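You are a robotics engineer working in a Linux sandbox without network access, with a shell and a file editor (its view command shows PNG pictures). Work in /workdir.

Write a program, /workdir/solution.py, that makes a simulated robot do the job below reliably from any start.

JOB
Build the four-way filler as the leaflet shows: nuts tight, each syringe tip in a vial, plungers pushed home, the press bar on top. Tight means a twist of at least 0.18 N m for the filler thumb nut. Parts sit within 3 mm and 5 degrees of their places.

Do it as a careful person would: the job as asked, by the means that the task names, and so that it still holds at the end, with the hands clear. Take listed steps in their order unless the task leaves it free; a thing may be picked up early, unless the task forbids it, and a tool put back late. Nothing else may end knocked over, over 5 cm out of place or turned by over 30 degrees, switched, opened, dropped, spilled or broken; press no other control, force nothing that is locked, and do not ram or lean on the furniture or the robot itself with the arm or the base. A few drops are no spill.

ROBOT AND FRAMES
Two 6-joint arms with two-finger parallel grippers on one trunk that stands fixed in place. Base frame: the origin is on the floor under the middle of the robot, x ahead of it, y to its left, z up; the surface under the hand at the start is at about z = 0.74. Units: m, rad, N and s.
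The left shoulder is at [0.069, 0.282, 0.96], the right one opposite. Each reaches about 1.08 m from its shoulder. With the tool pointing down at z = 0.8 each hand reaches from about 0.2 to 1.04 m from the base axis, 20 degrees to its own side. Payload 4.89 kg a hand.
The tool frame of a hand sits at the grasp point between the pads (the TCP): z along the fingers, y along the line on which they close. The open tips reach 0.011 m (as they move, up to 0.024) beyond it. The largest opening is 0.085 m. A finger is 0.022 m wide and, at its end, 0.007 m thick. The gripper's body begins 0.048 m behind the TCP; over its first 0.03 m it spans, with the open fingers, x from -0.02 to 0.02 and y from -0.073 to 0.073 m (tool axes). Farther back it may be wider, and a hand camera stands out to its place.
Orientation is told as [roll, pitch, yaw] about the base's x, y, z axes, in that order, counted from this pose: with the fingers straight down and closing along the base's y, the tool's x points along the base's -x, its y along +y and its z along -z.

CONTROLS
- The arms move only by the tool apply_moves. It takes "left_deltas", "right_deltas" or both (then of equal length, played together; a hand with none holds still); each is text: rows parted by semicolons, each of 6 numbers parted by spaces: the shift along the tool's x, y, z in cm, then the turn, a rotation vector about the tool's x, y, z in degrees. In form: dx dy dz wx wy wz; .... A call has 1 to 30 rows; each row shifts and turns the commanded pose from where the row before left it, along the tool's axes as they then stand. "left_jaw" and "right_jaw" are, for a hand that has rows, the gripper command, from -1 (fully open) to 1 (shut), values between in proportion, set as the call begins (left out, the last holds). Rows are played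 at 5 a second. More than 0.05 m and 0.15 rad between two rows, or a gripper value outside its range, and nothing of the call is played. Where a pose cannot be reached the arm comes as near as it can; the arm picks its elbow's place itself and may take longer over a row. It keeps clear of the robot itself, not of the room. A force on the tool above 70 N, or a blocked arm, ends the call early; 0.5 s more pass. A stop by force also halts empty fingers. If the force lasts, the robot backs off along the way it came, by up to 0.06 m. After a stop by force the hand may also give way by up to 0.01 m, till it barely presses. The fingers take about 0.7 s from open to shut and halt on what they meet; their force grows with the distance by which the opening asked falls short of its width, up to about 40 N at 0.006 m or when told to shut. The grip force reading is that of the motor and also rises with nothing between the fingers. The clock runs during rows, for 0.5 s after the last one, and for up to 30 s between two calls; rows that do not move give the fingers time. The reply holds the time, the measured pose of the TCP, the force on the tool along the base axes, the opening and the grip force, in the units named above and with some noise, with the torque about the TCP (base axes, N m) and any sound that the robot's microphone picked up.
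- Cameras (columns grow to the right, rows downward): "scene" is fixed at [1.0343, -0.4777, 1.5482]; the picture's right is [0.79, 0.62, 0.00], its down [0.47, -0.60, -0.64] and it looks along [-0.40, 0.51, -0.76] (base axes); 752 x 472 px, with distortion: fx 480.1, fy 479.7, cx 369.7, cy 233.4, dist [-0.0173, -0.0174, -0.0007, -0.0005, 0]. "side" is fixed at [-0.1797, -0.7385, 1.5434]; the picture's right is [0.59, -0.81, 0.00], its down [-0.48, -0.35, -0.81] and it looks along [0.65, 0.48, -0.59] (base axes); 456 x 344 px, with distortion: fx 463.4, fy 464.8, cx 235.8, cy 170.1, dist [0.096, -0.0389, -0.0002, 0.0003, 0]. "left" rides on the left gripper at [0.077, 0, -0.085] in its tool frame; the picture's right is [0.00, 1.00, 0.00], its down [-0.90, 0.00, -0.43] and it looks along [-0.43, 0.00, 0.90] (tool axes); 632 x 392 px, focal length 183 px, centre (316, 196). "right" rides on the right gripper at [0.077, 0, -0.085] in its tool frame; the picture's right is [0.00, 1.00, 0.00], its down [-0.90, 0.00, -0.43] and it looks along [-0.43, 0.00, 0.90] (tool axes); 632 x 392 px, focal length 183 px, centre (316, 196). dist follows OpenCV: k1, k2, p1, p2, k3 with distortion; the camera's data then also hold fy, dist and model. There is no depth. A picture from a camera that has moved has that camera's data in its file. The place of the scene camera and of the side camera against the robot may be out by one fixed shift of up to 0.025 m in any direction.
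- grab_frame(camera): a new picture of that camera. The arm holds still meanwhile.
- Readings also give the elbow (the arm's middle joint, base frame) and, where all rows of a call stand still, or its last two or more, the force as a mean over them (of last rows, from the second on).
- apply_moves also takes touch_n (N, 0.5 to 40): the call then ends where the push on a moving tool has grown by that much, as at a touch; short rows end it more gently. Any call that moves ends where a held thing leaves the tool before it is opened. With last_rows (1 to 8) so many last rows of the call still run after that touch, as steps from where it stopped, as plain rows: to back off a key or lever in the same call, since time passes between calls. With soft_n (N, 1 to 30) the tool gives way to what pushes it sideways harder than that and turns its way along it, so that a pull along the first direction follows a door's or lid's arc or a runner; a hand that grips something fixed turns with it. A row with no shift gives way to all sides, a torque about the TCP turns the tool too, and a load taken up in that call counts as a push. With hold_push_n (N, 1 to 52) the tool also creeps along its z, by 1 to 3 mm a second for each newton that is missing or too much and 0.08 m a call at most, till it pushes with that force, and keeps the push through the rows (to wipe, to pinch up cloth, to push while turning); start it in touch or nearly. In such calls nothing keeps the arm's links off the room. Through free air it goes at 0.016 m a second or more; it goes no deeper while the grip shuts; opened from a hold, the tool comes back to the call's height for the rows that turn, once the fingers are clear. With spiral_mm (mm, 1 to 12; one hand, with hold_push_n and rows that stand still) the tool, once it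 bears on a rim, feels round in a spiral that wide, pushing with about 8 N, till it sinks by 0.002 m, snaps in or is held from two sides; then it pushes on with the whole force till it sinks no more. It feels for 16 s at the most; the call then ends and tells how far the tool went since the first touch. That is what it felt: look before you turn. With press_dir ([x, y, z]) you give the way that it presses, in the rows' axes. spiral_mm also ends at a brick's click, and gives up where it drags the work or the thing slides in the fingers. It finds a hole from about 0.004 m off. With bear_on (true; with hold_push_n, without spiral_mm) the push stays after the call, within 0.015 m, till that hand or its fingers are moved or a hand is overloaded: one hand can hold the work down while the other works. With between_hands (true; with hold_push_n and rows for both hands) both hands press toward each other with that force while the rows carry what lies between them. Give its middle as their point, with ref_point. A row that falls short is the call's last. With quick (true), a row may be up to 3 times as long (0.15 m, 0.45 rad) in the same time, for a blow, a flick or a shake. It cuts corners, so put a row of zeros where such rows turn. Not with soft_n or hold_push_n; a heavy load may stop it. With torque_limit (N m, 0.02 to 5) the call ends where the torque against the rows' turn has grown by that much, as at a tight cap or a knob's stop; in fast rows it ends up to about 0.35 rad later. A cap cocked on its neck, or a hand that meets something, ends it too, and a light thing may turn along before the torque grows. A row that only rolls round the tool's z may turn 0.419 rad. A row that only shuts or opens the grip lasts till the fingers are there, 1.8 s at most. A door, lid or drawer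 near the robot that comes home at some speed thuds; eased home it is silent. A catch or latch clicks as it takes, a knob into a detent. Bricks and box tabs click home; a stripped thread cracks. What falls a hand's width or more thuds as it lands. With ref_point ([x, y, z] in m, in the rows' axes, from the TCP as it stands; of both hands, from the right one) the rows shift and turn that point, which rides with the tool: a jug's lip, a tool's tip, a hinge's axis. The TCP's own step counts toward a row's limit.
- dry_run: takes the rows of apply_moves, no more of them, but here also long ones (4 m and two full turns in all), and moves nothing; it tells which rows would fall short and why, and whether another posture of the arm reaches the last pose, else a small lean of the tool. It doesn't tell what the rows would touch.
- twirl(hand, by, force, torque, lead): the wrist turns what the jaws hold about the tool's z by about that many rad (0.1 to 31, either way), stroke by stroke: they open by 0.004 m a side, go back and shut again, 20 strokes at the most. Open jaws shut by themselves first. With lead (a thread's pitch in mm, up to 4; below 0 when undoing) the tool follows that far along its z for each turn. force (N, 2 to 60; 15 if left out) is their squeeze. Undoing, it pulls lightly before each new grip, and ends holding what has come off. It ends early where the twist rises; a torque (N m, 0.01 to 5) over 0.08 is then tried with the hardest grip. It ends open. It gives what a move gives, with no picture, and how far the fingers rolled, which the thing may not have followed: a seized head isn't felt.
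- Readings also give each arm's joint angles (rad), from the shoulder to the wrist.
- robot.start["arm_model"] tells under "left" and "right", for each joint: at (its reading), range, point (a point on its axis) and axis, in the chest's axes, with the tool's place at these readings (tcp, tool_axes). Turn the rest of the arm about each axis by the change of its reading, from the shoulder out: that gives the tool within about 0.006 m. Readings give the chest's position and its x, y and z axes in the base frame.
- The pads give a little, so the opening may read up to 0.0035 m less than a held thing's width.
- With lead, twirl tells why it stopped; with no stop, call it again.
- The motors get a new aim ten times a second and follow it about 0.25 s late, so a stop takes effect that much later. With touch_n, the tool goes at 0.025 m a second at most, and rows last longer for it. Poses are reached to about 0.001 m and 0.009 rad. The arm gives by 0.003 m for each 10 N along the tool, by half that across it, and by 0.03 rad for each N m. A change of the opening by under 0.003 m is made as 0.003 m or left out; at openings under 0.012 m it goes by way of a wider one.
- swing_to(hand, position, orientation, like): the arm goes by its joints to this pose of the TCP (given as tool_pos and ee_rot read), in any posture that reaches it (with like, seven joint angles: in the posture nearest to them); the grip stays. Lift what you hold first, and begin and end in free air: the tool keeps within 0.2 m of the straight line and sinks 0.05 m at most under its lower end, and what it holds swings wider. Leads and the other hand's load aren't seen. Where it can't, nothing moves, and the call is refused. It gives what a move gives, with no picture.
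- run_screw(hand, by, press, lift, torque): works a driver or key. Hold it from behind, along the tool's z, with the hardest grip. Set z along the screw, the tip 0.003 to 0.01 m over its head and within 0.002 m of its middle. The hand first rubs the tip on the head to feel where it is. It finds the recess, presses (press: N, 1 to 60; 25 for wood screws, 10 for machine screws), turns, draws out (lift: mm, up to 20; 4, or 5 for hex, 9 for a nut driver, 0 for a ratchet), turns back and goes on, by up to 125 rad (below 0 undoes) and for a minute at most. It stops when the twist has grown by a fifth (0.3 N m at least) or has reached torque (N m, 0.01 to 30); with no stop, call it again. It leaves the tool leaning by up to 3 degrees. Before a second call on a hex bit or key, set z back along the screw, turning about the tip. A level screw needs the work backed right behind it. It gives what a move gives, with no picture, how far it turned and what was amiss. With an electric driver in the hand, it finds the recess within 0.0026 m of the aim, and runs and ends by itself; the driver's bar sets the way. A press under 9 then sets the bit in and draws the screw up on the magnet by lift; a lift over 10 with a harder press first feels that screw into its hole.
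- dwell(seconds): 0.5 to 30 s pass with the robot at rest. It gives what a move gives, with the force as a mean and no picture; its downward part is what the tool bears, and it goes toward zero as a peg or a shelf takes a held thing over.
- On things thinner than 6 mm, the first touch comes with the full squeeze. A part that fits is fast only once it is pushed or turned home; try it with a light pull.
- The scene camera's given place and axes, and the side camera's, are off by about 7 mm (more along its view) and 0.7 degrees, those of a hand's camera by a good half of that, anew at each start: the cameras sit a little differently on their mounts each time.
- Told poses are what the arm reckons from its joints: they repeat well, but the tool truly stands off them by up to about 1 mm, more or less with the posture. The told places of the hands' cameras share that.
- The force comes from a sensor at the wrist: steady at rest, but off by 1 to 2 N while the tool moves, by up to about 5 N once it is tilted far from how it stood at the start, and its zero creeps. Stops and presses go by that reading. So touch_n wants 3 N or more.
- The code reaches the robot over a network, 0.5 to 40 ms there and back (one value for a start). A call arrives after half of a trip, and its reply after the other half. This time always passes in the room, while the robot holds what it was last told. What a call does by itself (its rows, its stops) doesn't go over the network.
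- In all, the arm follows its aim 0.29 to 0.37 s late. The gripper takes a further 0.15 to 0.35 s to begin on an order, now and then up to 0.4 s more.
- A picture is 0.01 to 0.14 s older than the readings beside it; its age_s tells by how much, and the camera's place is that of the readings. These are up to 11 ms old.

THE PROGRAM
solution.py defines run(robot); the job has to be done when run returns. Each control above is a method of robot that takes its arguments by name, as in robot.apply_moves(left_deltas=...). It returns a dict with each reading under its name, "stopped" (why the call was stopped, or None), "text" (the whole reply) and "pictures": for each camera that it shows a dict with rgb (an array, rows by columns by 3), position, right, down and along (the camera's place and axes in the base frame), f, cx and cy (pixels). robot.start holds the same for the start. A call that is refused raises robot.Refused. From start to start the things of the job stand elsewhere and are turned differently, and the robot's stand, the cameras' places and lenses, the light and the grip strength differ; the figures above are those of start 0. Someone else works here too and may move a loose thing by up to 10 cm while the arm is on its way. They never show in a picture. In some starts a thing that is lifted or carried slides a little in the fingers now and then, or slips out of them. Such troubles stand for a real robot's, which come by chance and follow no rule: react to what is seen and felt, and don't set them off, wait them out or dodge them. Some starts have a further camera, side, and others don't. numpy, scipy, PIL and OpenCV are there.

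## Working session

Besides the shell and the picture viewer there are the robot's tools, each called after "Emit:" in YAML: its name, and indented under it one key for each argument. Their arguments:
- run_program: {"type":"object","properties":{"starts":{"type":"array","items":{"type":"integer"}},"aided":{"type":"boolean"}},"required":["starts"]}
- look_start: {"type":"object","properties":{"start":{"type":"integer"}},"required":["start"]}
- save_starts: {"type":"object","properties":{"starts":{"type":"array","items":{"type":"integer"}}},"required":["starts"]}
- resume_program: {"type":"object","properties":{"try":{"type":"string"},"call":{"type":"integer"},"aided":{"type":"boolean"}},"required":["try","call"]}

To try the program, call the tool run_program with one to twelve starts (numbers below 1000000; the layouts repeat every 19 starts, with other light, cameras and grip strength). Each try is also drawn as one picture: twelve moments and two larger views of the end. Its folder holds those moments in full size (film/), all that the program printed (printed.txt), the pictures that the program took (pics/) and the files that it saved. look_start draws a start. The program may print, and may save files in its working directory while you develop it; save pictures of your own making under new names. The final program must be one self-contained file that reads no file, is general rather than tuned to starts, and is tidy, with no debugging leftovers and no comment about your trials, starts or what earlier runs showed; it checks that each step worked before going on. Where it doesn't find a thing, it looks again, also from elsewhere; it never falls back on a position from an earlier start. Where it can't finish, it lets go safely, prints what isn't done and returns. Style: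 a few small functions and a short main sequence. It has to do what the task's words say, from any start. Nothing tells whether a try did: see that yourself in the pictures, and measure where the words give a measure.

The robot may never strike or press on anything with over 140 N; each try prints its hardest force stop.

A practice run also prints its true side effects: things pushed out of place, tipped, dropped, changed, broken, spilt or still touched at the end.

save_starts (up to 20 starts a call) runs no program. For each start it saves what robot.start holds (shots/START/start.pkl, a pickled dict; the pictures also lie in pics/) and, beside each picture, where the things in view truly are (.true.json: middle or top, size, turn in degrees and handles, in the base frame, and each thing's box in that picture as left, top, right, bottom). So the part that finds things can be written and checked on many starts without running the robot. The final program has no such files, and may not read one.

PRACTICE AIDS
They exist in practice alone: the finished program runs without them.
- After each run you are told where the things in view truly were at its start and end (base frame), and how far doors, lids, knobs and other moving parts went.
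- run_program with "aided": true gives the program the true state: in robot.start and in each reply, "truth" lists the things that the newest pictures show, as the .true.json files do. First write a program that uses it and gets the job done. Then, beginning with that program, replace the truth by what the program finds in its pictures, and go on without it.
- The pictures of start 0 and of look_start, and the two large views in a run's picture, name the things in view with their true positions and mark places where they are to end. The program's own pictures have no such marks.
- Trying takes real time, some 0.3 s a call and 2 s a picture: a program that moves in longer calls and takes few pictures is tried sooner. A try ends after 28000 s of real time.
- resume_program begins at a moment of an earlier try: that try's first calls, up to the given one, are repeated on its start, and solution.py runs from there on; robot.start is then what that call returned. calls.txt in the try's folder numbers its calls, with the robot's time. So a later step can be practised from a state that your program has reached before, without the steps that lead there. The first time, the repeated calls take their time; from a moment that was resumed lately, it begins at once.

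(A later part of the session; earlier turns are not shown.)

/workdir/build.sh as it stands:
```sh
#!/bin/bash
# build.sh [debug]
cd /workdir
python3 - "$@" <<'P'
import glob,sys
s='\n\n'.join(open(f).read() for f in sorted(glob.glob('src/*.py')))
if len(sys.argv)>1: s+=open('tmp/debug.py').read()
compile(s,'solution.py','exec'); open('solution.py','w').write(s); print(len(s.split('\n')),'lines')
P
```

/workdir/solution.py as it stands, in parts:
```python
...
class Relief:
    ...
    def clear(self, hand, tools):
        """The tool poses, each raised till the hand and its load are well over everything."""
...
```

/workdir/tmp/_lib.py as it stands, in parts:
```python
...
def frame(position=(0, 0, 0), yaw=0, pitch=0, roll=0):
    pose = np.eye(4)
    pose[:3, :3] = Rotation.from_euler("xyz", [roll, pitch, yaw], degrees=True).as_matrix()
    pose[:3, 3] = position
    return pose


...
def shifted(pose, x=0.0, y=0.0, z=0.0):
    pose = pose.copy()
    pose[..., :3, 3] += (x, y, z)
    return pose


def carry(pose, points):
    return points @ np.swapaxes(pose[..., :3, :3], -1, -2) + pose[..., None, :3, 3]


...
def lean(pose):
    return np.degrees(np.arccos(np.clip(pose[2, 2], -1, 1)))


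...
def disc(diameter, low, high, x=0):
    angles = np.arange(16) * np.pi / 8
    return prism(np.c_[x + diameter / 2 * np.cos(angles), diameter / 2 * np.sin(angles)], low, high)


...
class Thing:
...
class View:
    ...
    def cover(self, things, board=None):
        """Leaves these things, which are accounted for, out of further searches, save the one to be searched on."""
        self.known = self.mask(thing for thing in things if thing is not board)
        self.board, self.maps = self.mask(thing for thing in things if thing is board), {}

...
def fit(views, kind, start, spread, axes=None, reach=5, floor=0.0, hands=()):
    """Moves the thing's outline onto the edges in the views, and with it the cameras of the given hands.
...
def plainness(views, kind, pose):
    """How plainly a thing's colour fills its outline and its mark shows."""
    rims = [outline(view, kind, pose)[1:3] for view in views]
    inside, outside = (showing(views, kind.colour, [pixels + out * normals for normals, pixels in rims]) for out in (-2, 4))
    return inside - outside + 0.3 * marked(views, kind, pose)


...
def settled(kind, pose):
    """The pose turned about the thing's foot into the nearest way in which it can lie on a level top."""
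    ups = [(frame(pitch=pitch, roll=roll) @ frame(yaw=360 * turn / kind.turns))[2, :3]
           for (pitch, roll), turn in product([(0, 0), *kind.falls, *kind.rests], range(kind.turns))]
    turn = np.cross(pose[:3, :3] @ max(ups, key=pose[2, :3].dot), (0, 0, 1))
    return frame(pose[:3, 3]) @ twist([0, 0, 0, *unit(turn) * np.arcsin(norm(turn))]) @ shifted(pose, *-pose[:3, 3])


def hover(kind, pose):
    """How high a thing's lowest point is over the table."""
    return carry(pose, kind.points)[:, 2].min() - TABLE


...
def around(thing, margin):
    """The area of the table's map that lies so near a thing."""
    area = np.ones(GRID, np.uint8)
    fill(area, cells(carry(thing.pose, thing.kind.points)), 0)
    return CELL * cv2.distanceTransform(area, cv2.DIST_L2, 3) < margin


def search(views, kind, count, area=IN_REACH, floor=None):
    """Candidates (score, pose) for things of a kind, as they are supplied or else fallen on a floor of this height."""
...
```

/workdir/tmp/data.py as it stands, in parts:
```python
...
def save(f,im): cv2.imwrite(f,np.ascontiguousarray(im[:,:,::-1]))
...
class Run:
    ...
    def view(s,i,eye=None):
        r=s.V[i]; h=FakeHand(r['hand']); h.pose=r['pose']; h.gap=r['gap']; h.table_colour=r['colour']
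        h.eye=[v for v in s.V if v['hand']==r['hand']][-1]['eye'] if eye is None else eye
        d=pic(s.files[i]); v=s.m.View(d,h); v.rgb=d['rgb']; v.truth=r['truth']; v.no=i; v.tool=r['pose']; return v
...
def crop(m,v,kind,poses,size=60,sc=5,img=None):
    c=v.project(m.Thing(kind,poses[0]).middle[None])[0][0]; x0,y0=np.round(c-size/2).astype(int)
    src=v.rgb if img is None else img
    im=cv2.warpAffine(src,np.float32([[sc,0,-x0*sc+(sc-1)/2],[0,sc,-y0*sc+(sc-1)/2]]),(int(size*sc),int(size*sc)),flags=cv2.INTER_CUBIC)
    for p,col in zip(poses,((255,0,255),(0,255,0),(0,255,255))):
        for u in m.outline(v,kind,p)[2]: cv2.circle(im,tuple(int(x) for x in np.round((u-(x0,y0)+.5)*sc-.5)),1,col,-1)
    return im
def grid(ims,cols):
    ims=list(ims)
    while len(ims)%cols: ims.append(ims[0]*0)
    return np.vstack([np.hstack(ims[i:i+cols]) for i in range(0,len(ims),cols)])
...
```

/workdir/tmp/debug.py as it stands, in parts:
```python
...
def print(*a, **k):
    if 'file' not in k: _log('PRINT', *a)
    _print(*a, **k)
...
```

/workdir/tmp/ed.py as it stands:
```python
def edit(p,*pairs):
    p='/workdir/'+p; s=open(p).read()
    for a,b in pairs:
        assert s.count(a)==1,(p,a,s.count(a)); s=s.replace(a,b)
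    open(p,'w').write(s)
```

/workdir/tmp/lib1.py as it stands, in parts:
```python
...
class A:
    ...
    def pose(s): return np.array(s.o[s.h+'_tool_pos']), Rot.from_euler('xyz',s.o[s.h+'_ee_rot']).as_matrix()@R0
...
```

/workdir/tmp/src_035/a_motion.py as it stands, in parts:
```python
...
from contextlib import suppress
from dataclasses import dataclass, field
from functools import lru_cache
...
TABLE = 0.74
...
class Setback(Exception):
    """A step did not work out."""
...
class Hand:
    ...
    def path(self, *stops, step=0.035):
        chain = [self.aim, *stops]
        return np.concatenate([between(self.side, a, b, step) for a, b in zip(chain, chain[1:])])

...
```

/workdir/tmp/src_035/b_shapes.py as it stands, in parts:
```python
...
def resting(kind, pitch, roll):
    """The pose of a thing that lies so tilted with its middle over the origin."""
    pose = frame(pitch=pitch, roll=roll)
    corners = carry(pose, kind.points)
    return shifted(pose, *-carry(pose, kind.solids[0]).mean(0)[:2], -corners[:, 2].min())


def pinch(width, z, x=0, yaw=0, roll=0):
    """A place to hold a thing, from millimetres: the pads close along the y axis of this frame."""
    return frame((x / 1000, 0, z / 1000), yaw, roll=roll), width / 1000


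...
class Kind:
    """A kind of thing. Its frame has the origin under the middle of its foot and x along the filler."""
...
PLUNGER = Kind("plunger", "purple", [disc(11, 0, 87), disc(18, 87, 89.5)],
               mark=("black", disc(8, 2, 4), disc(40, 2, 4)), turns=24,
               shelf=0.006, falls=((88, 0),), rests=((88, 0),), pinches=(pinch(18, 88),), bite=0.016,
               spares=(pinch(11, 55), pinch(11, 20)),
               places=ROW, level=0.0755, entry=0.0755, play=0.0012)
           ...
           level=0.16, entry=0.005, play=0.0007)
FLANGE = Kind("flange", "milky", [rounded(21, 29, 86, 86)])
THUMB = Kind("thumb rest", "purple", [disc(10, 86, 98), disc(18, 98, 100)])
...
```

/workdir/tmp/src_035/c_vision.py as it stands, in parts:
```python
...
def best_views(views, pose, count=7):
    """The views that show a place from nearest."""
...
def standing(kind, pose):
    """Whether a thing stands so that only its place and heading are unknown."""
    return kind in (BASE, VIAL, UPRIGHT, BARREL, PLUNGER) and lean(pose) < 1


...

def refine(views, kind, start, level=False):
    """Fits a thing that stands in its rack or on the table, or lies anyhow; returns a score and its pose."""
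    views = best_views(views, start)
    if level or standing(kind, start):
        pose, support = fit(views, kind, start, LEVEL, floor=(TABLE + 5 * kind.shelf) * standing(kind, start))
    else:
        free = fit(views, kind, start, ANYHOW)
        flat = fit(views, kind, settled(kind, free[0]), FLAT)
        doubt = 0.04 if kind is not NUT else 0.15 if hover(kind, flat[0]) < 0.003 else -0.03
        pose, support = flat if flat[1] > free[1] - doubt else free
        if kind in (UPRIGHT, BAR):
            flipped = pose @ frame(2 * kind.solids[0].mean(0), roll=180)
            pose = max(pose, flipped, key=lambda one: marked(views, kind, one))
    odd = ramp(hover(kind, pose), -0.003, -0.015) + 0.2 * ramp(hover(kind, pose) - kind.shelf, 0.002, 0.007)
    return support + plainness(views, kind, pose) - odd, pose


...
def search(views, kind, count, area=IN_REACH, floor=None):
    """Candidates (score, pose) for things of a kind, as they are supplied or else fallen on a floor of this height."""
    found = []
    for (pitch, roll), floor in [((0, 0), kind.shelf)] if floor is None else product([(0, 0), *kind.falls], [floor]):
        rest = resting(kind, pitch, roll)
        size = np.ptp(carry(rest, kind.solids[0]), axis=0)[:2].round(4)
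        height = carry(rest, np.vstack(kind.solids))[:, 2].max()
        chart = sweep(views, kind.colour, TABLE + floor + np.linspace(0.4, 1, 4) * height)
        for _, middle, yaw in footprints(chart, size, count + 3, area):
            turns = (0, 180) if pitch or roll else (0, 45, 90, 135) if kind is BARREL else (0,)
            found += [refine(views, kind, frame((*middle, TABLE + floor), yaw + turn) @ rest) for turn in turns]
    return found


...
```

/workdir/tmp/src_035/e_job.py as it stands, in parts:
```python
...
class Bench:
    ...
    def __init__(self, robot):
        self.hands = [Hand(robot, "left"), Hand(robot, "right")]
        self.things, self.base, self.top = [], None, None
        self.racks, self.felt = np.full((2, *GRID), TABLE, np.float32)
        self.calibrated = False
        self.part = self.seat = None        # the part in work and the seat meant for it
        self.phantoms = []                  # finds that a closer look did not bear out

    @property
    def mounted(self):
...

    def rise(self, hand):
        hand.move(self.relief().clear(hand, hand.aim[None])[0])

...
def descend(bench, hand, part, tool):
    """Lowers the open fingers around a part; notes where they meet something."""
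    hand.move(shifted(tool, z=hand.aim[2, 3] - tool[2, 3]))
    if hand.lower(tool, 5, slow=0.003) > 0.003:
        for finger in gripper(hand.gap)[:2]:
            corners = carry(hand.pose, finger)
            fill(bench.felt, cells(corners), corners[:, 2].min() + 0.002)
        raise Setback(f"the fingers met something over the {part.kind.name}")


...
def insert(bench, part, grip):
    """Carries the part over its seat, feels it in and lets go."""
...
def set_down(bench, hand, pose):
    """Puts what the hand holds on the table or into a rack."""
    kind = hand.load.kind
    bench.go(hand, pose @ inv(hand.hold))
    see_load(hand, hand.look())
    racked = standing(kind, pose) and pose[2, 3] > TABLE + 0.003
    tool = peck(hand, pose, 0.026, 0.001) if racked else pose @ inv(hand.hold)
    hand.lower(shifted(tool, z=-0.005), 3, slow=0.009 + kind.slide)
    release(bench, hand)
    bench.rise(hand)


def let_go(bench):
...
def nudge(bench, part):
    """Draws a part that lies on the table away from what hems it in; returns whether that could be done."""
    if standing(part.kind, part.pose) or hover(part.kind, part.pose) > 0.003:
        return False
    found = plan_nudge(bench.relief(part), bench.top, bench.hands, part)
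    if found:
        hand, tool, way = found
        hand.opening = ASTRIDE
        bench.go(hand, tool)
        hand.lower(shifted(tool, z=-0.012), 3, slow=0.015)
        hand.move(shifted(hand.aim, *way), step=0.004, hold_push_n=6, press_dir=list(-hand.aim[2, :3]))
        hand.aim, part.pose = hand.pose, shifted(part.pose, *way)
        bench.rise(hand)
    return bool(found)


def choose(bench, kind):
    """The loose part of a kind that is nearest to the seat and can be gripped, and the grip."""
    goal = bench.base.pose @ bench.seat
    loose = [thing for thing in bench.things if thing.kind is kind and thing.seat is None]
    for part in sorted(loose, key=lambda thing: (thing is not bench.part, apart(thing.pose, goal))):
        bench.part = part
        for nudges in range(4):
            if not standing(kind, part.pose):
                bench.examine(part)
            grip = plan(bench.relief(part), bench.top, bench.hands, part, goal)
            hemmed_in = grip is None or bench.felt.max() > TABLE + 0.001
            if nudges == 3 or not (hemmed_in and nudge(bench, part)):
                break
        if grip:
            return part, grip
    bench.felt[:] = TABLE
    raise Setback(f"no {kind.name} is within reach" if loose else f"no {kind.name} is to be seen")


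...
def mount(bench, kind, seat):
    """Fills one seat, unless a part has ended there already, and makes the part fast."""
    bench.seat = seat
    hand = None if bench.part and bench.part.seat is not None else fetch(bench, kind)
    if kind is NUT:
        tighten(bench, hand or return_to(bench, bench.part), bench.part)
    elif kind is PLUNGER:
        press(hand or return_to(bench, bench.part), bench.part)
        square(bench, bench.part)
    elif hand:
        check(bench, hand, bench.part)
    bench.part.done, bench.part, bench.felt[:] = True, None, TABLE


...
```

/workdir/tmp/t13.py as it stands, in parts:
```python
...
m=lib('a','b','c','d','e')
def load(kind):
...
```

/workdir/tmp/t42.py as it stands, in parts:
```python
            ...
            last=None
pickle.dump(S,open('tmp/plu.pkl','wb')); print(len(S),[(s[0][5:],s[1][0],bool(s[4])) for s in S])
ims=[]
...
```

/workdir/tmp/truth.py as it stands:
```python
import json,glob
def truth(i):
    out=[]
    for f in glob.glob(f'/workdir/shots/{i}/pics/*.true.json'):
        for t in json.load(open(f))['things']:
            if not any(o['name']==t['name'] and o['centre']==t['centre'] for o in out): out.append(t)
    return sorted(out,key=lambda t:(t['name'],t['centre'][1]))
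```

```bash
cd /workdir && cat tmp/t32.py; echo ----; cat tmp/data.py; echo ----; grep -n "left the tool" -B12 -A12 runs/035_14/log.txt | cut -c1-220 | tail -70
```

```text
from t13 import *
old=m.PLUNGER
import dataclasses
rows={}
K={'old':old}
for d,lo in ((11,0),(11,1.5),(11.5,0),(11.5,2)): K[d,lo]=dataclasses.replace(old,solids=[m.disc(d,lo,87),m.disc(18,87,89.5)])
for d in sorted(glob.glob('runs/030_*')):
    R=Run(m,d); last=None
    for f in R.F:
        if f['kind']!='plunger': continue
        if f['who'] in('pick','see_load'):
            v=R.view(f['views'][0]); o={}
            for n,k in K.items():
                p,s=m.fit([v],k,f['start'],f['spread'],f['axes'],f['reach'],f['floor'])
                pt=np.array([[0,0,.088 if f['who']=='pick' else 0]])
                o[n]=(p,s)
                rows.setdefault((f['who'],n),[]).append([s,m.plainness([v],k,p),*(1000*(m.carry(p,pt)-m.carry(f['start'],pt))[0]@v.tool[:3,:3])])
            last=(f,v,o)
        if f['who']=='peck' and f['found'] is not None and last[0]['who']=='see_load':
            g,v,o=last
            for n in K:
                hold=np.linalg.inv(v.tool)@o[n][0]
                tip=(f['found']@hold)[:3,3]; goal=(f['tool']@f['hold'])[:3,3]
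                e=(tip-goal)*(1,1,0)
                rows.setdefault(('peck',n),[]).append([f['n'],0,*(1000*e@v.tool[:3,:3])])
for k,r in rows.items():
    r=np.array(r); print(k,len(r),'mean',r.mean(0).round(2),'sd',r.std(0).round(2),'min',r.min(0)[:2].round(2))
----
import sys,glob,json,cv2,numpy as np
sys.path.insert(0,'/workdir/tmp')
from truth import truth
np.set_printoptions(suppress=True,linewidth=170,precision=3)
def pic(f):
    d=json.load(open(f.replace('.png','.json'))); d['rgb']=cv2.imread(f)[:,:,::-1].copy(); d['file']=f; return d
def survey(i):
    d=glob.glob(f'/workdir/runs/02[23]_start{i}')[0]
    return [pic(f) for f in sorted(glob.glob(d+'/pics/*.png')) if '/000_' not in f]
def things(i,n): return [t for t in truth(i) if t['name'].split()[-1]==n]
def tpose(t):
    from scipy.spatial.transform import Rotation as R
    T=np.eye(4); T[:3,:3]=R.from_euler('z',t['yaw'],degrees=True).as_matrix(); T[:3,3]=t['centre']; return T
def lib(*names):
    import types
    m=types.ModuleType('sol'); sys.modules['sol']=m
    src=''.join(open(f).read()+'\n\n' for f in sorted(glob.glob('/workdir/src/*.py')) if f.split('/')[-1][0] in names)
    open('/workdir/tmp/_lib.py','w').write(src)
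    exec(compile(src,'/workdir/tmp/_lib.py','exec'),m.__dict__); return m
class FakeHand:
    def __init__(s,name): s.name=name; s.eye=np.eye(4); s.gap=0.085; s.table_colour=np.array([100,120,145.]); s.side=1 if name=='left' else -1
CAM=np.eye(4); CAM[:3]=np.array([[0,1,0],[-0.9026,0,-0.4305],[-0.4305,0,0.9026],[0.077,0,-0.085]]).T
def mkview(m,d,H,gap=0.085):
    h=H['left' if '_left' in d['file'] else 'right']; C=np.eye(4); C[:3]=np.array([d[k] for k in ('right','down','along','position')]).T
    h.pose=C@np.linalg.inv(CAM); h.gap=gap; v=m.View(d,h); v.rgb=d['rgb']; v.file=d['file']; return v
def hands(): return {n:FakeHand(n) for n in ('left','right')}
def draw(m,v,kind,pose,im=None,sc=1,col=(255,0,255)):
    im=cv2.resize(v.rgb,None,fx=sc,fy=sc,interpolation=cv2.INTER_CUBIC) if im is None else im
    for u in m.outline(v,kind,pose)[2]: cv2.circle(im,tuple(int(x) for x in np.round((u+.5)*sc-.5)),0 if sc<3 else 1,col,-1)
    return im
def save(f,im): cv2.imwrite(f,np.ascontiguousarray(im[:,:,::-1]))
import pickle
class Run:
    def __init__(s,m,d):
        s.m=m; s.d=d; s.V,s.F=pickle.load(open(d+'/dbg.pkl','rb'))
        s.files=sorted((f for f in glob.glob(d+'/pics/*.png') if '/000_' not in f),key=lambda f:int(f.split('/')[-1].split('_')[0]))
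        s.K={k.name:k for k in (m.LEAFLET,m.BASE,*m.PARTS)}
    def view(s,i,eye=None):
        r=s.V[i]; h=FakeHand(r['hand']); h.pose=r['pose']; h.gap=r['gap']; h.table_colour=r['colour']
        h.eye=[v for v in s.V if v['hand']==r['hand']][-1]['eye'] if eye is None else eye
        d=pic(s.files[i]); v=s.m.View(d,h); v.rgb=d['rgb']; v.truth=r['truth']; v.no=i; v.tool=r['pose']; return v
    def true(s,kind,pose,i):
        pts=kind.points; c0=(pts.min(0)+pts.max(0))/2; c=s.m.carry(pose,c0[None])[0]
        T=[t for t in s.V[i]['truth'] or [] if t['name'].split()[-1]==kind.name]
        if not T: return None,None
        t=min(T,key=lambda t:np.linalg.norm(c-t['centre'])); return c-t['centre'],t
def crop(m,v,kind,poses,size=60,sc=5,img=None):
    c=v.project(m.Thing(kind,poses[0]).middle[None])[0][0]; x0,y0=np.round(c-size/2).astype(int)
    src=v.rgb if img is None else img
    im=cv2.warpAffine(src,np.float32([[sc,0,-x0*sc+(sc-1)/2],[0,sc,-y0*sc+(sc-1)/2]]),(int(size*sc),int(size*sc)),flags=cv2.INTER_CUBIC)
    for p,col in zip(poses,((255,0,255),(0,255,0),(0,255,255))):
        for u in m.outline(v,kind,p)[2]: cv2.circle(im,tuple(int(x) for x in np.round((u-(x0,y0)+.5)*sc-.5)),1,col,-1)
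    return im
def grid(ims,cols):
    ims=list(ims)
    while len(ims)%cols: ims.append(ims[0]*0)
    return np.vstack([np.hstack(ims[i:i+cols]) for i in range(0,len(ims),cols)])
def resurvey(m,R,first,last,prep=None,suspect=None):
    """offline Bench from the views first..last of a run"""
    views=[R.view(i) for i in range(first,last+1)]
    H={}
    for v in views: v.hand=H.setdefault(v.hand.name,v.hand)
    b=m.Bench.__new__(m.Bench); b.hands=[H['left'],H['right']]; b.things=[]; b.base=None; b.scan=lambda:views; b.look_around=lambda *a:[]
    b.racks,b.felt=np.full((2,*m.GRID),m.TABLE,np.float32); b.calibrated=False; b.part=None; b.phantoms=[]; b.calibrate=lambda:None
    for h in b.hands: h.load=None
    if prep: prep(b)
    b.identify(views); b.views=views; return b
def show(m,relief,f='/workdir/tmp/o.png',marks=(),box=(0.4,1.3,-0.7,0.6),sc=1.5):
    im=cv2.applyColorMap(np.uint8(np.clip(np.sqrt(np.clip((relief.all-m.TABLE)/0.25,0,1))*255,0,255)),cv2.COLORMAP_TURBO)
    for p in marks: cv2.circle(im,tuple(int(x) for x in m.cells(np.array(p))),2,(255,255,255),-1)
    (x0,y0),(x1,y1)=m.cells(np.array([[box[0],box[2]],[box[1],box[3]]])).astype(int)
    im=im[y0:y1,x0:x1].transpose(1,0,2)[::-1,::-1]
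    im=cv2.resize(np.ascontiguousarray(im),None,fx=sc,fy=sc,interpolation=cv2.INTER_NEAREST)
    if f: cv2.imwrite(f,im)
    return im
def state(m,R,f):
    """planner state of a logged plan call: things, part, relief, top, hands"""
    import zlib,types
    racks,felt,top=pickle.loads(zlib.decompress(f['maps']))
    things=[m.Thing(R.K[k],p,s) for k,p,s in f['things']]; part=things[f['part']]
    return things,part,m.Relief([t for t in things if t is not part],racks,felt),top,[types.SimpleNamespace(side=s,name=n) for s,n in((1,'left'),(-1,'right'))]
----grep: runs/035_14/log.txt: No such file or directory
```

```bash
cd /workdir && grep -n "left the tool" -B14 -A12 runs/035_start14/log.txt | cut -c1-200 | tail -60
```

```text
127- 299   751   fit see_load upright v97 sup 0.75 pl 0.72 moved[-0.1  0.1  0. ] err[ 0.4 -0.2 -0.9] tilt 0.5/0 yaw 0.5
128- 299   751   fit track_base base v97 sup 0.97 pl 0.80 moved[ 0.6  0.2 -0. ] err[ 0.  -0.2  0. ] tilt 0.0/0 yaw 0.7
129- 302   761   peck 1 0.7 ..
130- 302   761   in at [0. 0. 0.]
131- 303   764 release 6.6! F[0.0, 0.7, 1.8] M[-0.15, -0.05, 0.02]
132- 306   766   fit in_seat upright v98 sup 0.99 pl 0.91 moved[-0.4 -0.1 -0.4] err[-0.3 -0.5  0.1] tilt 0.0/0 yaw 0.4
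133- 306   766 in_seat True
134- 306   766 mount ======== plate 0
135- 314   788   fit examine plate v101 sup 0.98 pl 0.82 moved[-0.4  0.7  0.1] err[0.5 0.2 0.1] tilt 0.1/0 yaw -0.2
136- 314   788   fit examine plate v101 sup 0.99 pl 0.82 moved[-0.  -0.1  0. ] err[0.5 0.1 0.1] tilt 0.0/0 yaw -0.2
137- 314   788   found plate 1.81[,654.5,-516.9,760.1]L0 0.94[,658.7,-497.3,760.2]L0 err[0.5 0.1 0.1] tilt 0.0/0 yaw -0.2
138- 314   788 plan right w44 tilt 0/0 seated True short 0 from[ 654.5 -516.9  756.1] lean 0 to[ 700.7 -189.3  881. ]
139- 316   793   fit pick plate v102 sup 1.00 pl 0.87 moved[ 0.  -0.2 -0. ] err[ 0.5 -0.   0.1] tilt 0.0/0 yaw -0.2
140- 319   799 pick gap 43.9 off[ 0.3  0.  -0.1]
141: 320   802   * apply_moves stopped in row 12 (right hand): the held thing left the tool; the commanded pose is now the measured one [ 666.4 -433.1  810.4]
142- 320   802 PRINT Setback: the plate slipped out of the fingers
143- 369   895   fit find_leaflet leaflet v123 sup 0.65 pl 0.59 moved[ 2.6 -1.7 -0. ] 
144- 369   895   fit find_leaflet leaflet v123 sup 0.65 pl 0.59 moved[32.4 -4.8 -0. ] 
145- 369   895   fit find_leaflet leaflet v123 sup 0.06 pl 0.06 moved[20.4 -5.9 -0. ] 
146- 369   895   fit find_leaflet leaflet v123 sup 0.65 pl 0.59 moved[ 0. -0. -0.] 
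147- 369   895   fit find plate v120 sup 0.08 pl 0.03 moved[1.6 2.7 7.3] err[ 8.9 27.5 -6.7] tilt 15.9/7 yaw -23.6
148- 369   895   fit find plate v120 sup 0.08 pl 0.05 moved[0.5 0.2 1.6] err[ 9.9 26.8 -4.9] tilt 0.0/7 yaw -23.6
149- 369   895   found plate 1.79[,659.5,-458.3,758.5]L7 0.65[1008.5,-320.,,748.4]L0 err[ 0.5 -0.3 -0.5] tilt 6.9/7 yaw 0.5
150- 369   895   found bar 1.84[,528.3,-524.6,750.9]L6 err[ 1.3 -0.6  1.9] tilt 6.3/0 yaw -0.3
151- 369   895   found plunger 1.35[651.7,76.4,789.5]L0 1.34[663.3,172.1,789.5]L0 1.32[646.1,29.,789.5]L0 1.28[657.9,123.9,789.5]L0 
152- 369   895   found barrel 1.50[795.6,112.1,793.,]L0 1.42[798.,256.,793.]L0 1.35[797.2,208.,793.,]L0 1.35[796.3,160.,793.,]L0 
153- 369   895   found nut 1.44[558.6,-7.5,751.8]L0 1.33[,818.2,-225.9,751.8]L0 
--
373- 989  2707   in at [-1.2 -4.2  0. ]
374- 990  2712 release 0.5 F[1.0, 0.6, 1.3] M[0.05, -0.09, -0.01]
375- 996  2722   * apply_moves  [ 706.5 -115.6  926.5] heard: snap
376- 997  2723 press 7.5!
377-1004  2750 flange_turn 6.8 true err[0.1 0.1 0. ] tilt 0.0/0 yaw -5.3
378-1004  2750 plan left w18 tilt 0/0 seated True short 1 from[ 702.1 -128.9  815.5] lean 0 to[ 702.1 -128.9  815.5]
379-1019  2799 flange_turn -1.5 true err[0.1 0.1 0. ] tilt 0.0/0 yaw 1.7
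380-1019  2799 mount ======== bar 0
381-1027  2821   fit examine bar v285 sup 0.76 pl 1.00 moved[-1.2 -0.5 -3.6] err[-0.4 -0.2  0.8] tilt 7.2/0 yaw 0.2
382-1027  2821   fit examine bar v285 sup 0.76 pl 0.95 moved[ 0.8 -0.4 -0. ] err[-0.7 -0.4  0.9] tilt 0.0/0 yaw 0.2
383-1027  2821   found bar 1.71[,526.3,-524.4,749.9]L0 err[-0.7 -0.4  0.9] tilt 0.0/0 yaw 0.2
384-1027  2821 plan right w30 tilt 0/0 seated True short 0 from[ 526.3 -524.4  740.9] lean 0 to[ 699.7 -188.8  900. ]
385-1030  2835   fit pick bar v286 sup 0.89 pl 1.04 moved[1.  0.1 0. ] err[ 0.3 -0.3  0.9] tilt 0.0/0 yaw 0.1
386-1033  2841 pick gap 29.9 off[ 0.4  0.  -0. ]
387:1036  2851   * apply_moves stopped in row 1 (right hand): the held thing left the tool; the commanded pose is now the measured one [ 700.5 -153.6  946.2] heard: thud
388:1036  2851 PRINT Setback: the right arm was stopped: stopped in row 1 (right hand): the held thing left the tool; the commanded pose is now the measured one
389-1046  2876   fit in_seat bar v289 sup 0.05 pl -0.03 moved[-0.2 -2.3  1.2] err[ 80.5 -38.1 161.2] tilt 0.0/180 yaw 17.0
390-1046  2876 in_seat False
391-1085  2946   fit find_leaflet leaflet v307 sup 0.66 pl 0.55 moved[ 2.5 -1.4 -0. ] 
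392-1085  2946   fit find_leaflet leaflet v307 sup 0.66 pl 0.55 moved[32.4 -4.6 -0. ] 
393-1085  2946   fit find_leaflet leaflet v307 sup 0.06 pl 0.03 moved[7.5 7.  0. ] 
394-1085  2946   fit find_leaflet leaflet v307 sup 0.66 pl 0.55 moved[-0.  0. -0.] 
395-1085  2946   fit find bar v297 sup 0.04 pl -0.13 moved[ 1.4 -4.2  2.1] err[ 82.1 -40.1 162.1] tilt 10.2/180 yaw 15.0
396-1085  2946   fit find bar v297 sup 0.03 pl -0.13 moved[-0.6 -1.5  2.2] err[ 83.  -41.1 164.5] tilt 0.0/180 yaw 15.8
397-1085  2946   found bar 1.54[,619.5,-153.9,751.5]L171 err[ 0.5 -0.9  2.5] tilt 171.3/180 yaw -0.8
398-1085  2946 mount ======== bar 0
399-1092  2987   fit examine bar v310 sup 0.83 pl 0.77 moved[-0.5  1.3 -0.4] err[-0.1  0.5  2.1] tilt 172.8/180 yaw -0.3
400-1092  2987   fit examine bar v310 sup 0.72 pl 0.77 moved[-1.5  0.3 -0.2] err[-0.5  0.4  1.8] tilt 180.0/180 yaw -0.3
```

```bash
cd /workdir && cat > tmp/t43.py <<'E'
from t13 import *
import dataclasses
S=pickle.load(open('tmp/plu.pkl','rb'))
old=m.PLUNGER
K={'old':old}
for d,lo in ((12,6.5),(11.5,6.5),(12.5,6.5),(12,5.5)): K[d,lo]=dataclasses.replace(old,solids=[m.disc(d,lo,87),m.disc(18,87,89.5)],extras=[m.disc(14,0,lo)])
Rs={}
for d,vn,p,th,t in S:
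    R=Rs.get(d) or Rs.setdefault(d,Run(m,d))
    vs=[R.view(i) for i in vn]
    for v in vs: v.cover([m.Thing(R.K[k],q) for k,q,s in th])
    out=[]
    for n,k in K.items():
        best=None
        for st in (p,p@m.frame((0,0,.0895),roll=180)):
            st=m.shifted(st,z=0)
            free=m.fit(vs,k,st,m.ANYHOW); flat=m.fit(vs,k,m.settled(k,free[0]),m.FLAT)
            q,s=flat if flat[1]>free[1]-.04 else free
            sc=s+m.plainness(vs,k,q)
            if best is None or sc>best[0]: best=(sc,s,q)
        sc,s,q=best
        c=m.carry(q,np.array([[0,0,.04475]]))[0]
        e=(c-t['centre'])*1000 if t else None
        out.append(f"{sc:.2f}/{s:.2f} L{m.lean(q):.0f} h{m.hover(k,q)*1000:4.1f}"+(f" a{e@q[:3,2]:4.1f} z{e[2]:4.1f}" if t else ' '*12))
    print(d[5:].ljust(12),t and t['tilt'],' | '.join(out),flush=True)
E
python3 tmp/t43.py
```

```text
031_start0   None 1.12/0.48 L88 h 1.6             | 1.37/0.53 L88 h-0.4             | 1.21/0.52 L88 h 0.2             | 1.44/0.61 L88 h-3.6             | 1.16/0.49 L88 h 0.2            
031_start0   None 1.13/0.46 L88 h 1.2             | 1.37/0.54 L88 h-3.5             | 1.23/0.52 L88 h 0.1             | 1.37/0.53 L88 h-2.9             | 1.34/0.51 L88 h-2.9            
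031_start0   None 1.04/0.50 L88 h 1.5             | 1.07/0.51 L88 h 0.6             | 1.12/0.54 L88 h 0.4             | 1.41/0.57 L88 h-2.4             | 1.09/0.46 L88 h-1.5            
031_start0   None 1.27/0.53 L88 h 1.6             | 1.35/0.58 L88 h-0.1             | 1.38/0.60 L90 h 0.6             | 1.37/0.62 L88 h-0.4             | 1.34/0.59 L88 h-0.3            
031_start0   None 1.46/0.59 L88 h 1.6             | 1.59/0.63 L88 h-0.2             | 1.56/0.62 L88 h 0.5             | 1.60/0.65 L88 h-0.2             | 1.56/0.64 L88 h-0.0            
035_start1   89 1.32/0.59 L88 h31.4 a 9.8 z-1.0 | 1.40/0.64 L91 h29.5 a-9.5 z-0.9 | 1.40/0.64 L91 h29.5 a-9.9 z-1.1 | 1.41/0.65 L91 h29.7 a-9.5 z-0.8 | 1.55/0.62 L88 h30.5 a 4.8 z-1.0
035_start1   89 1.07/0.46 L88 h 1.0 a 0.2 z 0.5 | 1.21/0.49 L88 h-0.2 a 0.5 z 0.4 | 1.17/0.49 L88 h-0.1 a 0.4 z 0.4 | 1.25/0.50 L88 h-0.2 a 0.6 z 0.3 | 1.16/0.51 L90 h-0.3 a 0.8 z 0.4
035_start12  89 1.09/0.42 L88 h 0.7 a 0.3 z 0.2 | 1.15/0.41 L88 h-0.7 a 0.7 z-0.1 | 1.13/0.41 L88 h-0.5 a 0.4 z 0.1 | 1.20/0.46 L90 h-1.1 a 1.1 z-0.2 | 1.16/0.41 L88 h-0.6 a 0.4 z-0.1
035_start12  89 1.02/0.35 L88 h 1.7 a 8.5 z 1.2 | 1.09/0.38 L88 h-3.1 a-8.4 z-2.5 | 1.05/0.36 L88 h-3.5 a-8.2 z-3.0 | 1.43/0.45 L88 h-3.6 a-0.0 z-3.0 | 1.08/0.37 L88 h-2.8 a-8.7 z-2.3
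035_start12  89 0.88/0.49 L87 h 4.3 a 9.5 z 4.2 | 0.91/0.43 L88 h 2.1 a 2.2 z 2.6 | 0.95/0.45 L88 h 2.1 a 2.1 z 2.6 | 1.30/0.47 L88 h 0.2 a 1.8 z 0.6 | 0.99/0.42 L88 h 2.2 a 3.2 z 2.7
035_start14  89 0.86/0.38 L88 h-4.8 a 7.0 z-5.2 | 0.96/0.38 L88 h-4.0 a-5.7 z-3.5 | 0.89/0.41 L95 h-8.3 a-7.5 z-3.4 | 0.89/0.44 L91 h-6.8 a-7.6 z-4.7 | 0.96/0.38 L88 h-3.8 a-4.5 z-3.3
035_start14  89 0.87/0.39 L88 h-5.7 a 8.7 z-6.3 | 1.09/0.38 L88 h-2.4 a 7.7 z-1.9 | 1.01/0.35 L96 h-7.1 a-9.7 z-1.6 | 1.15/0.44 L94 h-4.9 a-10.0 z-0.9 | 1.05/0.38 L96 h-7.2 a-9.2 z-1.9
035_start14  89 1.12/0.43 L88 h-0.2 a10.5 z-0.8 | 1.23/0.53 L89 h-1.6 a10.5 z-1.2 | 1.26/0.56 L91 h-2.8 a-7.3 z-1.0 | 1.28/0.55 L91 h-2.9 a-7.8 z-0.9 | 1.14/0.44 L88 h-2.1 a-10.3 z-1.6
035_start14  89 1.09/0.44 L88 h 0.6 a-2.2 z 0.1 | 1.27/0.54 L88 h-1.0 a-3.4 z-0.4 | 1.22/0.48 L88 h-1.1 a-3.5 z-0.6 | 1.26/0.52 L88 h-1.0 a-3.1 z-0.5 | 1.24/0.51 L88 h-1.1 a-3.3 z-0.6
```

```bash
cd /workdir && cat > tmp/t44.py <<'E'
from t13 import *
import dataclasses
S=pickle.load(open('tmp/plu.pkl','rb'))
k=dataclasses.replace(m.PLUNGER,solids=[m.disc(12.5,6.5,87),m.disc(18,87,89.5)],extras=[m.disc(14,0,6.5)])
ims=[]
for j in (5,8,10,12):
    d,vn,p,th,t=S[j]; R=Run(m,d)
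    tp=m.shifted(p,*(t['centre']-m.carry(p,np.array([[0,0,.04475]]))[0]))
    print(t)
    for i in vn[:3]:
        v=R.view(i); ims.append(crop(m,v,k,[tp],size=130,sc=3)[:390,:390])
save('tmp/o.png',grid(ims,3))
E
python3 tmp/t44.py
```

```text
{'name': 'filler plunger', 'centre': [0.777, 0.15, 0.78], 'size': [0.018, 0.018, 0.09], 'yaw': -179.0, 'tilt': 89, 'foot_top_z': [0.767, 0.793]}
{'name': 'filler plunger', 'centre': [0.713, 0.056, 0.748], 'size': [0.018, 0.018, 0.09], 'yaw': -132.0, 'tilt': 89, 'foot_top_z': [0.735, 0.76]}
{'name': 'filler plunger', 'centre': [0.745, 0.257, 0.748], 'size': [0.018, 0.018, 0.09], 'yaw': 32.0, 'tilt': 89, 'foot_top_z': [0.738, 0.758]}
{'name': 'filler plunger', 'centre': [0.687, 0.28, 0.748], 'size': [0.018, 0.018, 0.09], 'yaw': 33.0, 'tilt': 89, 'foot_top_z': [0.736, 0.76]}
```

View /workdir/tmp/o.png

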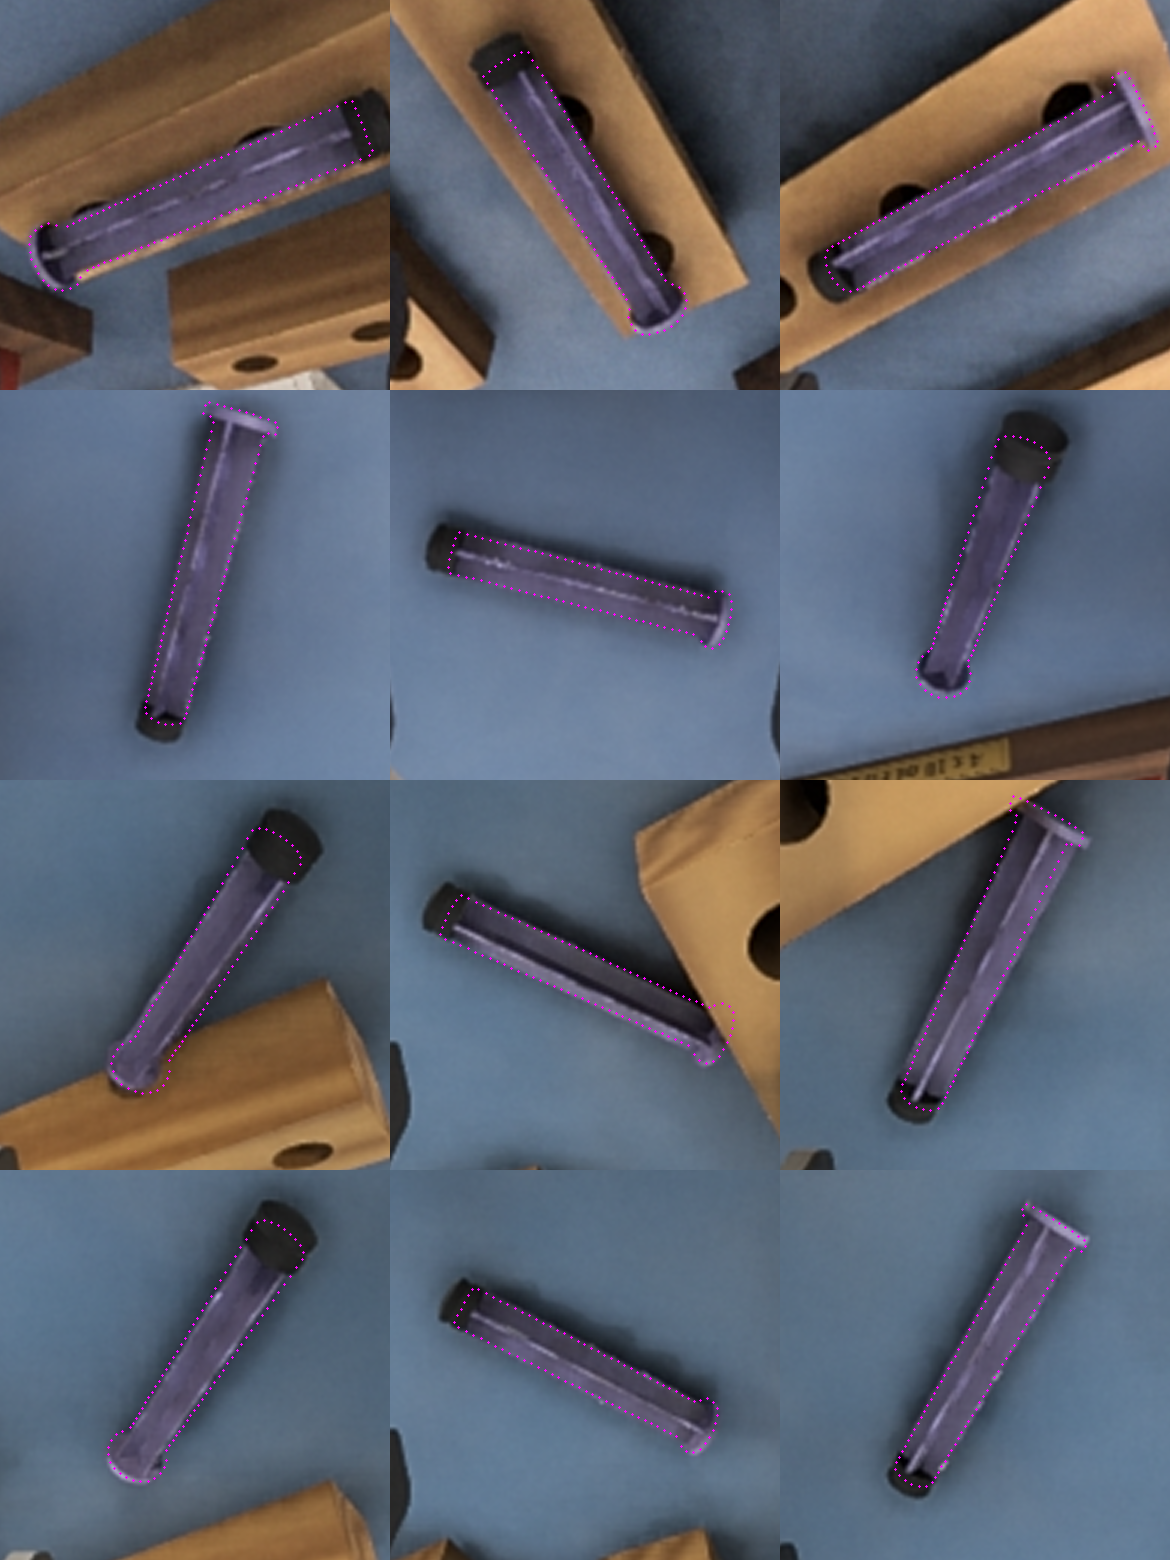

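```bash
cd /workdir && cat > tmp/t43.py <<'E'
from t13 import *
import dataclasses
S=pickle.load(open('tmp/plu.pkl','rb'))
P=m.PLUNGER
K={'old':(P.solids,[])}
for d,lo in ((13,8.5),(14,8.5),(13,7.5)): K[d,lo]=([m.disc(d,lo,87),m.disc(18,87,89.5)],[m.disc(15,0,lo)])
K['tip']=([m.disc(13,8.5,87),m.disc(18,87,89.5),m.disc(15,0,8.5)],[])
Rs={}
for d,vn,p,th,t in S[2:]:
    R=Rs.get(d) or Rs.setdefault(d,Run(m,d))
    vs=[R.view(i) for i in vn]
    for v in vs: v.cover([m.Thing(R.K[k],q) for k,q,s in th])
    out=[]
    for n,(so,ex) in K.items():
        P.solids,P.extras=so,ex
        F=m.search(vs,P,-1,m.around(m.Thing(P,p),.11),0)
        sc,q=max(F,key=lambda o:o[0])
        c=m.carry(q,np.array([[0,0,.04475]]))[0]
        e=(c-t['centre'])*1000 if t else None
        out.append(f"{sc:.2f} L{m.lean(q):.0f} h{m.hover(P,q)*1000:4.1f} d{q[:3,2]@p[:3,2]:2.0f}"+(f" a{e@q[:3,2]:4.1f} z{e[2]:4.1f}" if t else ' '*12))
    print(d[9:].ljust(8),' | '.join(out),flush=True)
E
python3 tmp/t43.py
```

```text
start0   1.06 L88 h 0.1 d 1             | 1.47 L88 h-2.8 d-1             | 1.54 L90 h-2.7 d-1             | 1.44 L88 h-2.8 d-1             | 1.35 L91 h-3.1 d-1            
start0   1.18 L90 h-0.2 d 1             | 1.42 L88 h-0.9 d-1             | 1.37 L90 h-0.6 d-1             | 1.39 L88 h-0.9 d-1             | 1.25 L88 h-0.8 d-1            
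start0   1.23 L88 h 1.9 d 1             | 1.59 L88 h-0.3 d 1             | 1.58 L90 h-1.6 d 1             | 1.61 L88 h-0.5 d 1             | 1.47 L88 h-0.6 d 1            
start1   0.53 L88 h-2.7 d 1 a 8.7 z-35.2 | 0.69 L88 h19.4 d-1 a-10.5 z-11.7 | 0.71 L88 h19.1 d-1 a-11.0 z-11.9 | 0.59 L88 h15.7 d-1 a-10.2 z-15.3 | 0.59 L88 h14.2 d 1 a 1.4 z-16.8
start1   0.98 L88 h 0.6 d-1 a-0.6 z 0.1 | 1.36 L88 h-1.0 d 1 a 0.3 z 0.0 | 1.20 L88 h-1.9 d-1 a-8.6 z-0.9 | 1.30 L88 h-0.8 d 1 a 0.5 z 0.2 | 1.25 L88 h-0.9 d 1 a 0.5 z 0.1
start12  0.95 L91 h-1.1 d 1 a-1.7 z 0.5 | 1.34 L88 h-1.3 d-1 a 0.3 z-0.3 | 1.45 L88 h-0.7 d-1 a-0.1 z 0.4 | 1.31 L88 h-1.4 d-1 a 0.7 z-0.3 | 1.19 L88 h-1.4 d-1 a 0.7 z-0.4
start12  1.00 L88 h-2.3 d 1 a 7.4 z-2.9 | 1.39 L88 h-3.6 d 1 a-0.9 z-2.6 | 1.35 L88 h-3.2 d 1 a-2.2 z-2.2 | 1.39 L88 h-3.8 d 1 a-0.6 z-2.8 | 1.25 L88 h-3.8 d 1 a-0.4 z-2.8
start12  0.85 L87 h 6.0 d 1 a 9.5 z 5.5 | 1.37 L91 h-2.0 d 1 a 0.4 z 0.0 | 1.32 L88 h-0.6 d 1 a 1.2 z 0.4 | 1.37 L88 h-0.6 d 1 a 1.6 z 0.4 | 1.19 L88 h-0.5 d 1 a 1.6 z 0.5
start14  0.79 L88 h-3.1 d-1 a-12.0 z-3.7 | 1.45 L88 h-2.1 d 1 a 0.1 z-1.1 | 1.48 L88 h-2.1 d 1 a 0.0 z-1.1 | 1.45 L88 h-1.9 d 1 a 1.0 z-0.9 | 1.24 L88 h-2.0 d 1 a 1.6 z-1.0
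start14  0.85 L88 h-3.3 d-1 a-3.9 z-3.9 | 1.50 L88 h-2.3 d 1 a 0.8 z-1.2 | 1.49 L88 h-2.0 d 1 a 0.9 z-1.0 | 1.44 L88 h-2.5 d 1 a 1.4 z-1.5 | 1.28 L88 h-1.9 d 1 a 1.6 z-0.9
start14  1.22 L89 h-1.5 d 1 a10.4 z-1.1 | 1.59 L89 h-2.3 d 1 a 1.1 z-2.0 | 1.53 L88 h-2.7 d 1 a 1.0 z-1.6 | 1.64 L89 h-2.0 d 1 a 1.4 z-1.5 | 1.40 L88 h-2.9 d 1 a 1.2 z-1.9
start14  1.08 L88 h 0.3 d 1 a10.8 z-0.2 | 1.64 L89 h-1.9 d 1 a 0.7 z-1.6 | 1.57 L88 h-1.5 d 1 a 0.7 z-0.4 | 1.62 L89 h-1.6 d 1 a 0.9 z-1.3 | 1.40 L89 h-2.3 d 1 a 1.0 z-2.0
```

```bash
cd /workdir && sed -e 's/^for d,lo in .*/for d,lo in ((13,8.5),(12,8.5),(13,0)): K[d,lo]=dataclasses.replace(old,solids=[m.disc(d,lo,87),m.disc(18,87,89.5)])\nK["tip"]=dataclasses.replace(old,solids=[m.disc(13,8.5,87),m.disc(18,87,89.5),m.disc(15,0,8.5)])/' -e 's/runs\/030_\*/runs\/034_*/' tmp/t32.py > tmp/t45.py && python3 tmp/t45.py
```

```text
('pick', 'old') 40 mean [ 0.75  0.68 -0.42  0.3   0.06] sd [0.1  0.07 1.06 0.46 0.21] min [0.56 0.5 ]
('pick', (13, 8.5)) 40 mean [ 0.74  0.64 -1.04  0.36  0.13] sd [0.11 0.1  1.24 0.45 0.33] min [0.49 0.39]
('pick', (12, 8.5)) 40 mean [ 0.76  0.69 -0.7   0.34  0.1 ] sd [0.1  0.08 1.1  0.45 0.27] min [0.54 0.49]
('pick', (13, 0)) 40 mean [ 0.73  0.61 -1.06  0.35  0.14] sd [0.11 0.1  1.24 0.44 0.33] min [0.51 0.38]
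('pick', 'tip') 40 mean [ 0.74  0.62 -1.04  0.36  0.13] sd [0.11 0.1  1.24 0.45 0.33] min [0.49 0.36]
('see_load', 'old') 40 mean [ 0.8   0.69  0.47 -0.05  0.3 ] sd [0.1  0.15 1.28 0.4  0.59] min [0.49 0.38]
('see_load', (13, 8.5)) 40 mean [ 0.78  0.51  3.24 -0.04 -0.4 ] sd [0.15 0.19 2.45 0.31 1.02] min [0.37 0.22]
('see_load', (12, 8.5)) 40 mean [ 0.81  0.62  2.9  -0.05 -0.1 ] sd [0.14 0.18 2.12 0.33 0.85] min [0.38 0.3 ]
('see_load', (13, 0)) 40 mean [ 0.8   0.52  0.28 -0.05  0.04] sd [0.14 0.18 1.57 0.35 0.6 ] min [0.31 0.23]
('see_load', 'tip') 40 mean [ 0.82  0.49 -0.65 -0.04  0.09] sd [0.12 0.18 1.58 0.34 0.59] min [0.39 0.22]
('peck', 'old') 40 mean [ 1.38  0.    0.05 -0.01 -0.  ] sd [1.04 0.   0.62 0.52 0.09] min [1. 0.]
('peck', (13, 8.5)) 40 mean [ 1.38  0.    2.87 -0.   -0.27] sd [1.04 0.   2.08 0.57 0.61] min [1. 0.]
('peck', (12, 8.5)) 40 mean [ 1.38  0.    2.5  -0.01 -0.12] sd [1.04 0.   1.97 0.55 0.47] min [1. 0.]
('peck', (13, 0)) 40 mean [ 1.38  0.   -0.11 -0.01 -0.05] sd [1.04 0.   1.05 0.55 0.15] min [1. 0.]
('peck', 'tip') 40 mean [ 1.38  0.   -1.06  0.01  0.01] sd [1.04 0.   0.94 0.56 0.27] min [1. 0.]
```

```bash
cd /workdir && cat tmp/ed.py && python3 - <<'E'
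import sys; sys.path.insert(0,'tmp')
from ed import edit
edit('src/b_shapes.py',
 ('spares=(pinch(11, 55), pinch(11, 20)),','spares=(pinch(12, 55), pinch(12, 20)),'),
 ('FLANGE = Kind(','LYING_PLUNGER = replace(PLUNGER, solids=[disc(13, 8.5, 87), disc(18, 87, 89.5)], extras=[disc(15, 0, 8.5)])\nFLANGE = Kind('))
edit('src/a_motion.py',('import dataclass, field','import dataclass, field, replace'))
edit('src/c_vision.py',
 ('''def refine(views, kind, start, level=False):
    """Fits a thing that stands in its rack or on the table, or lies anyhow; returns a score and its pose."""
    views = best_views(views, start)
''','''def seen_as(kind, pose):
    """The shape to look for: a plunger shows its ribs and its black tip only when it lies."""
    return LYING_PLUNGER if kind is PLUNGER and lean(pose) > 45 else kind


def refine(views, kind, start, level=False):
    """Fits a thing that stands in its rack or on the table, or lies anyhow; returns a score and its pose."""
    views, kind = best_views(views, start), seen_as(kind, start)
'''),
 ('''        rest = resting(kind, pitch, roll)
        size = np.ptp(carry(rest, kind.solids[0]), axis=0)[:2].round(4)
        height = carry(rest, np.vstack(kind.solids))[:, 2].max()
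''','''        shape = seen_as(kind, frame(pitch=pitch, roll=roll))
        rest = resting(shape, pitch, roll)
        size = np.ptp(carry(rest, shape.solids[0]), axis=0)[:2].round(4)
        height = carry(rest, np.vstack(shape.solids))[:, 2].max()
'''))
edit('src/e_job.py',
 ('''        self.phantoms = []                  # finds that a closer look did not bear out
''','''        self.phantoms = []                  # finds that a closer look did not bear out
        self.bumps = 0                      # how often the fingers have met something by the part in work
'''),
 ('''    def rise(self, hand):
''','''    def forget_bumps(self):
        self.felt[:], self.bumps = TABLE, 0

    def rise(self, hand):
'''),
 ('''corners[:, 2].min() + 0.002)
        raise''','''corners[:, 2].min() + 0.002)
        bench.bumps += 1
        raise'''),
 ('''    """Draws a part that lies on the table away from what hems it in; returns whether that could be done."""
    if standing(part.kind, part.pose) or hover(part.kind, part.pose) > 0.003:
        return False
''','''    """Draws a fallen part away from what hems it in; returns whether that could be done."""
'''),
 ('''            hemmed_in = grip is None or bench.felt.max() > TABLE + 0.001
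            if nudges == 3 or not (hemmed_in and nudge(bench, part)):
''','''            hemmed_in = (grip is None or bench.bumps > 1) and not standing(kind, part.pose)
            if nudges == 3 or not (hemmed_in and nudge(bench, part)):
'''),
 ('''        bench.rise(hand)
    return bool(found)''','''        bench.rise(hand)
        bench.forget_bumps()
    return bool(found)'''),
 ('''    bench.felt[:] = TABLE
    raise Setback(f"no {kind''','''    bench.forget_bumps()
    bench.phantoms.clear()
    raise Setback(f"no {kind'''),
 ('''    bench.part.done, bench.part, bench.felt[:] = True, None, TABLE
''','''    bench.part.done, bench.part = True, None
    bench.forget_bumps()
'''))
E
./build.sh && cp solution.py tmp/solution_036.py
```

```text
def edit(p,*pairs):
    p='/workdir/'+p; s=open(p).read()
    for a,b in pairs:
        assert s.count(a)==1,(p,a,s.count(a)); s=s.replace(a,b)
    open(p,'w').write(s)
1457 lines
```

```bash
cd /workdir && cat tmp/bd.sh; tmp/bd.sh 5 "plunger upright"; tail -3 solution.py
```

```text
#!/bin/bash
# bd.sh seed kinds : debug build with the drop harness
cd /workdir; ./build.sh debug; echo "_SEED = $1; _KINDS = '$2'.split()" >> solution.py; cat tmp/drop.py >> solution.py; python3 -c "compile(open('solution.py').read(),'s','exec')"
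1549 lines
        if kind is BARREL: PLUNGER.places = PLUNGER.places[:0]; BAR.places = ()
        raise Setback('skipping')
    _mount2(bench, kind, seat)
```

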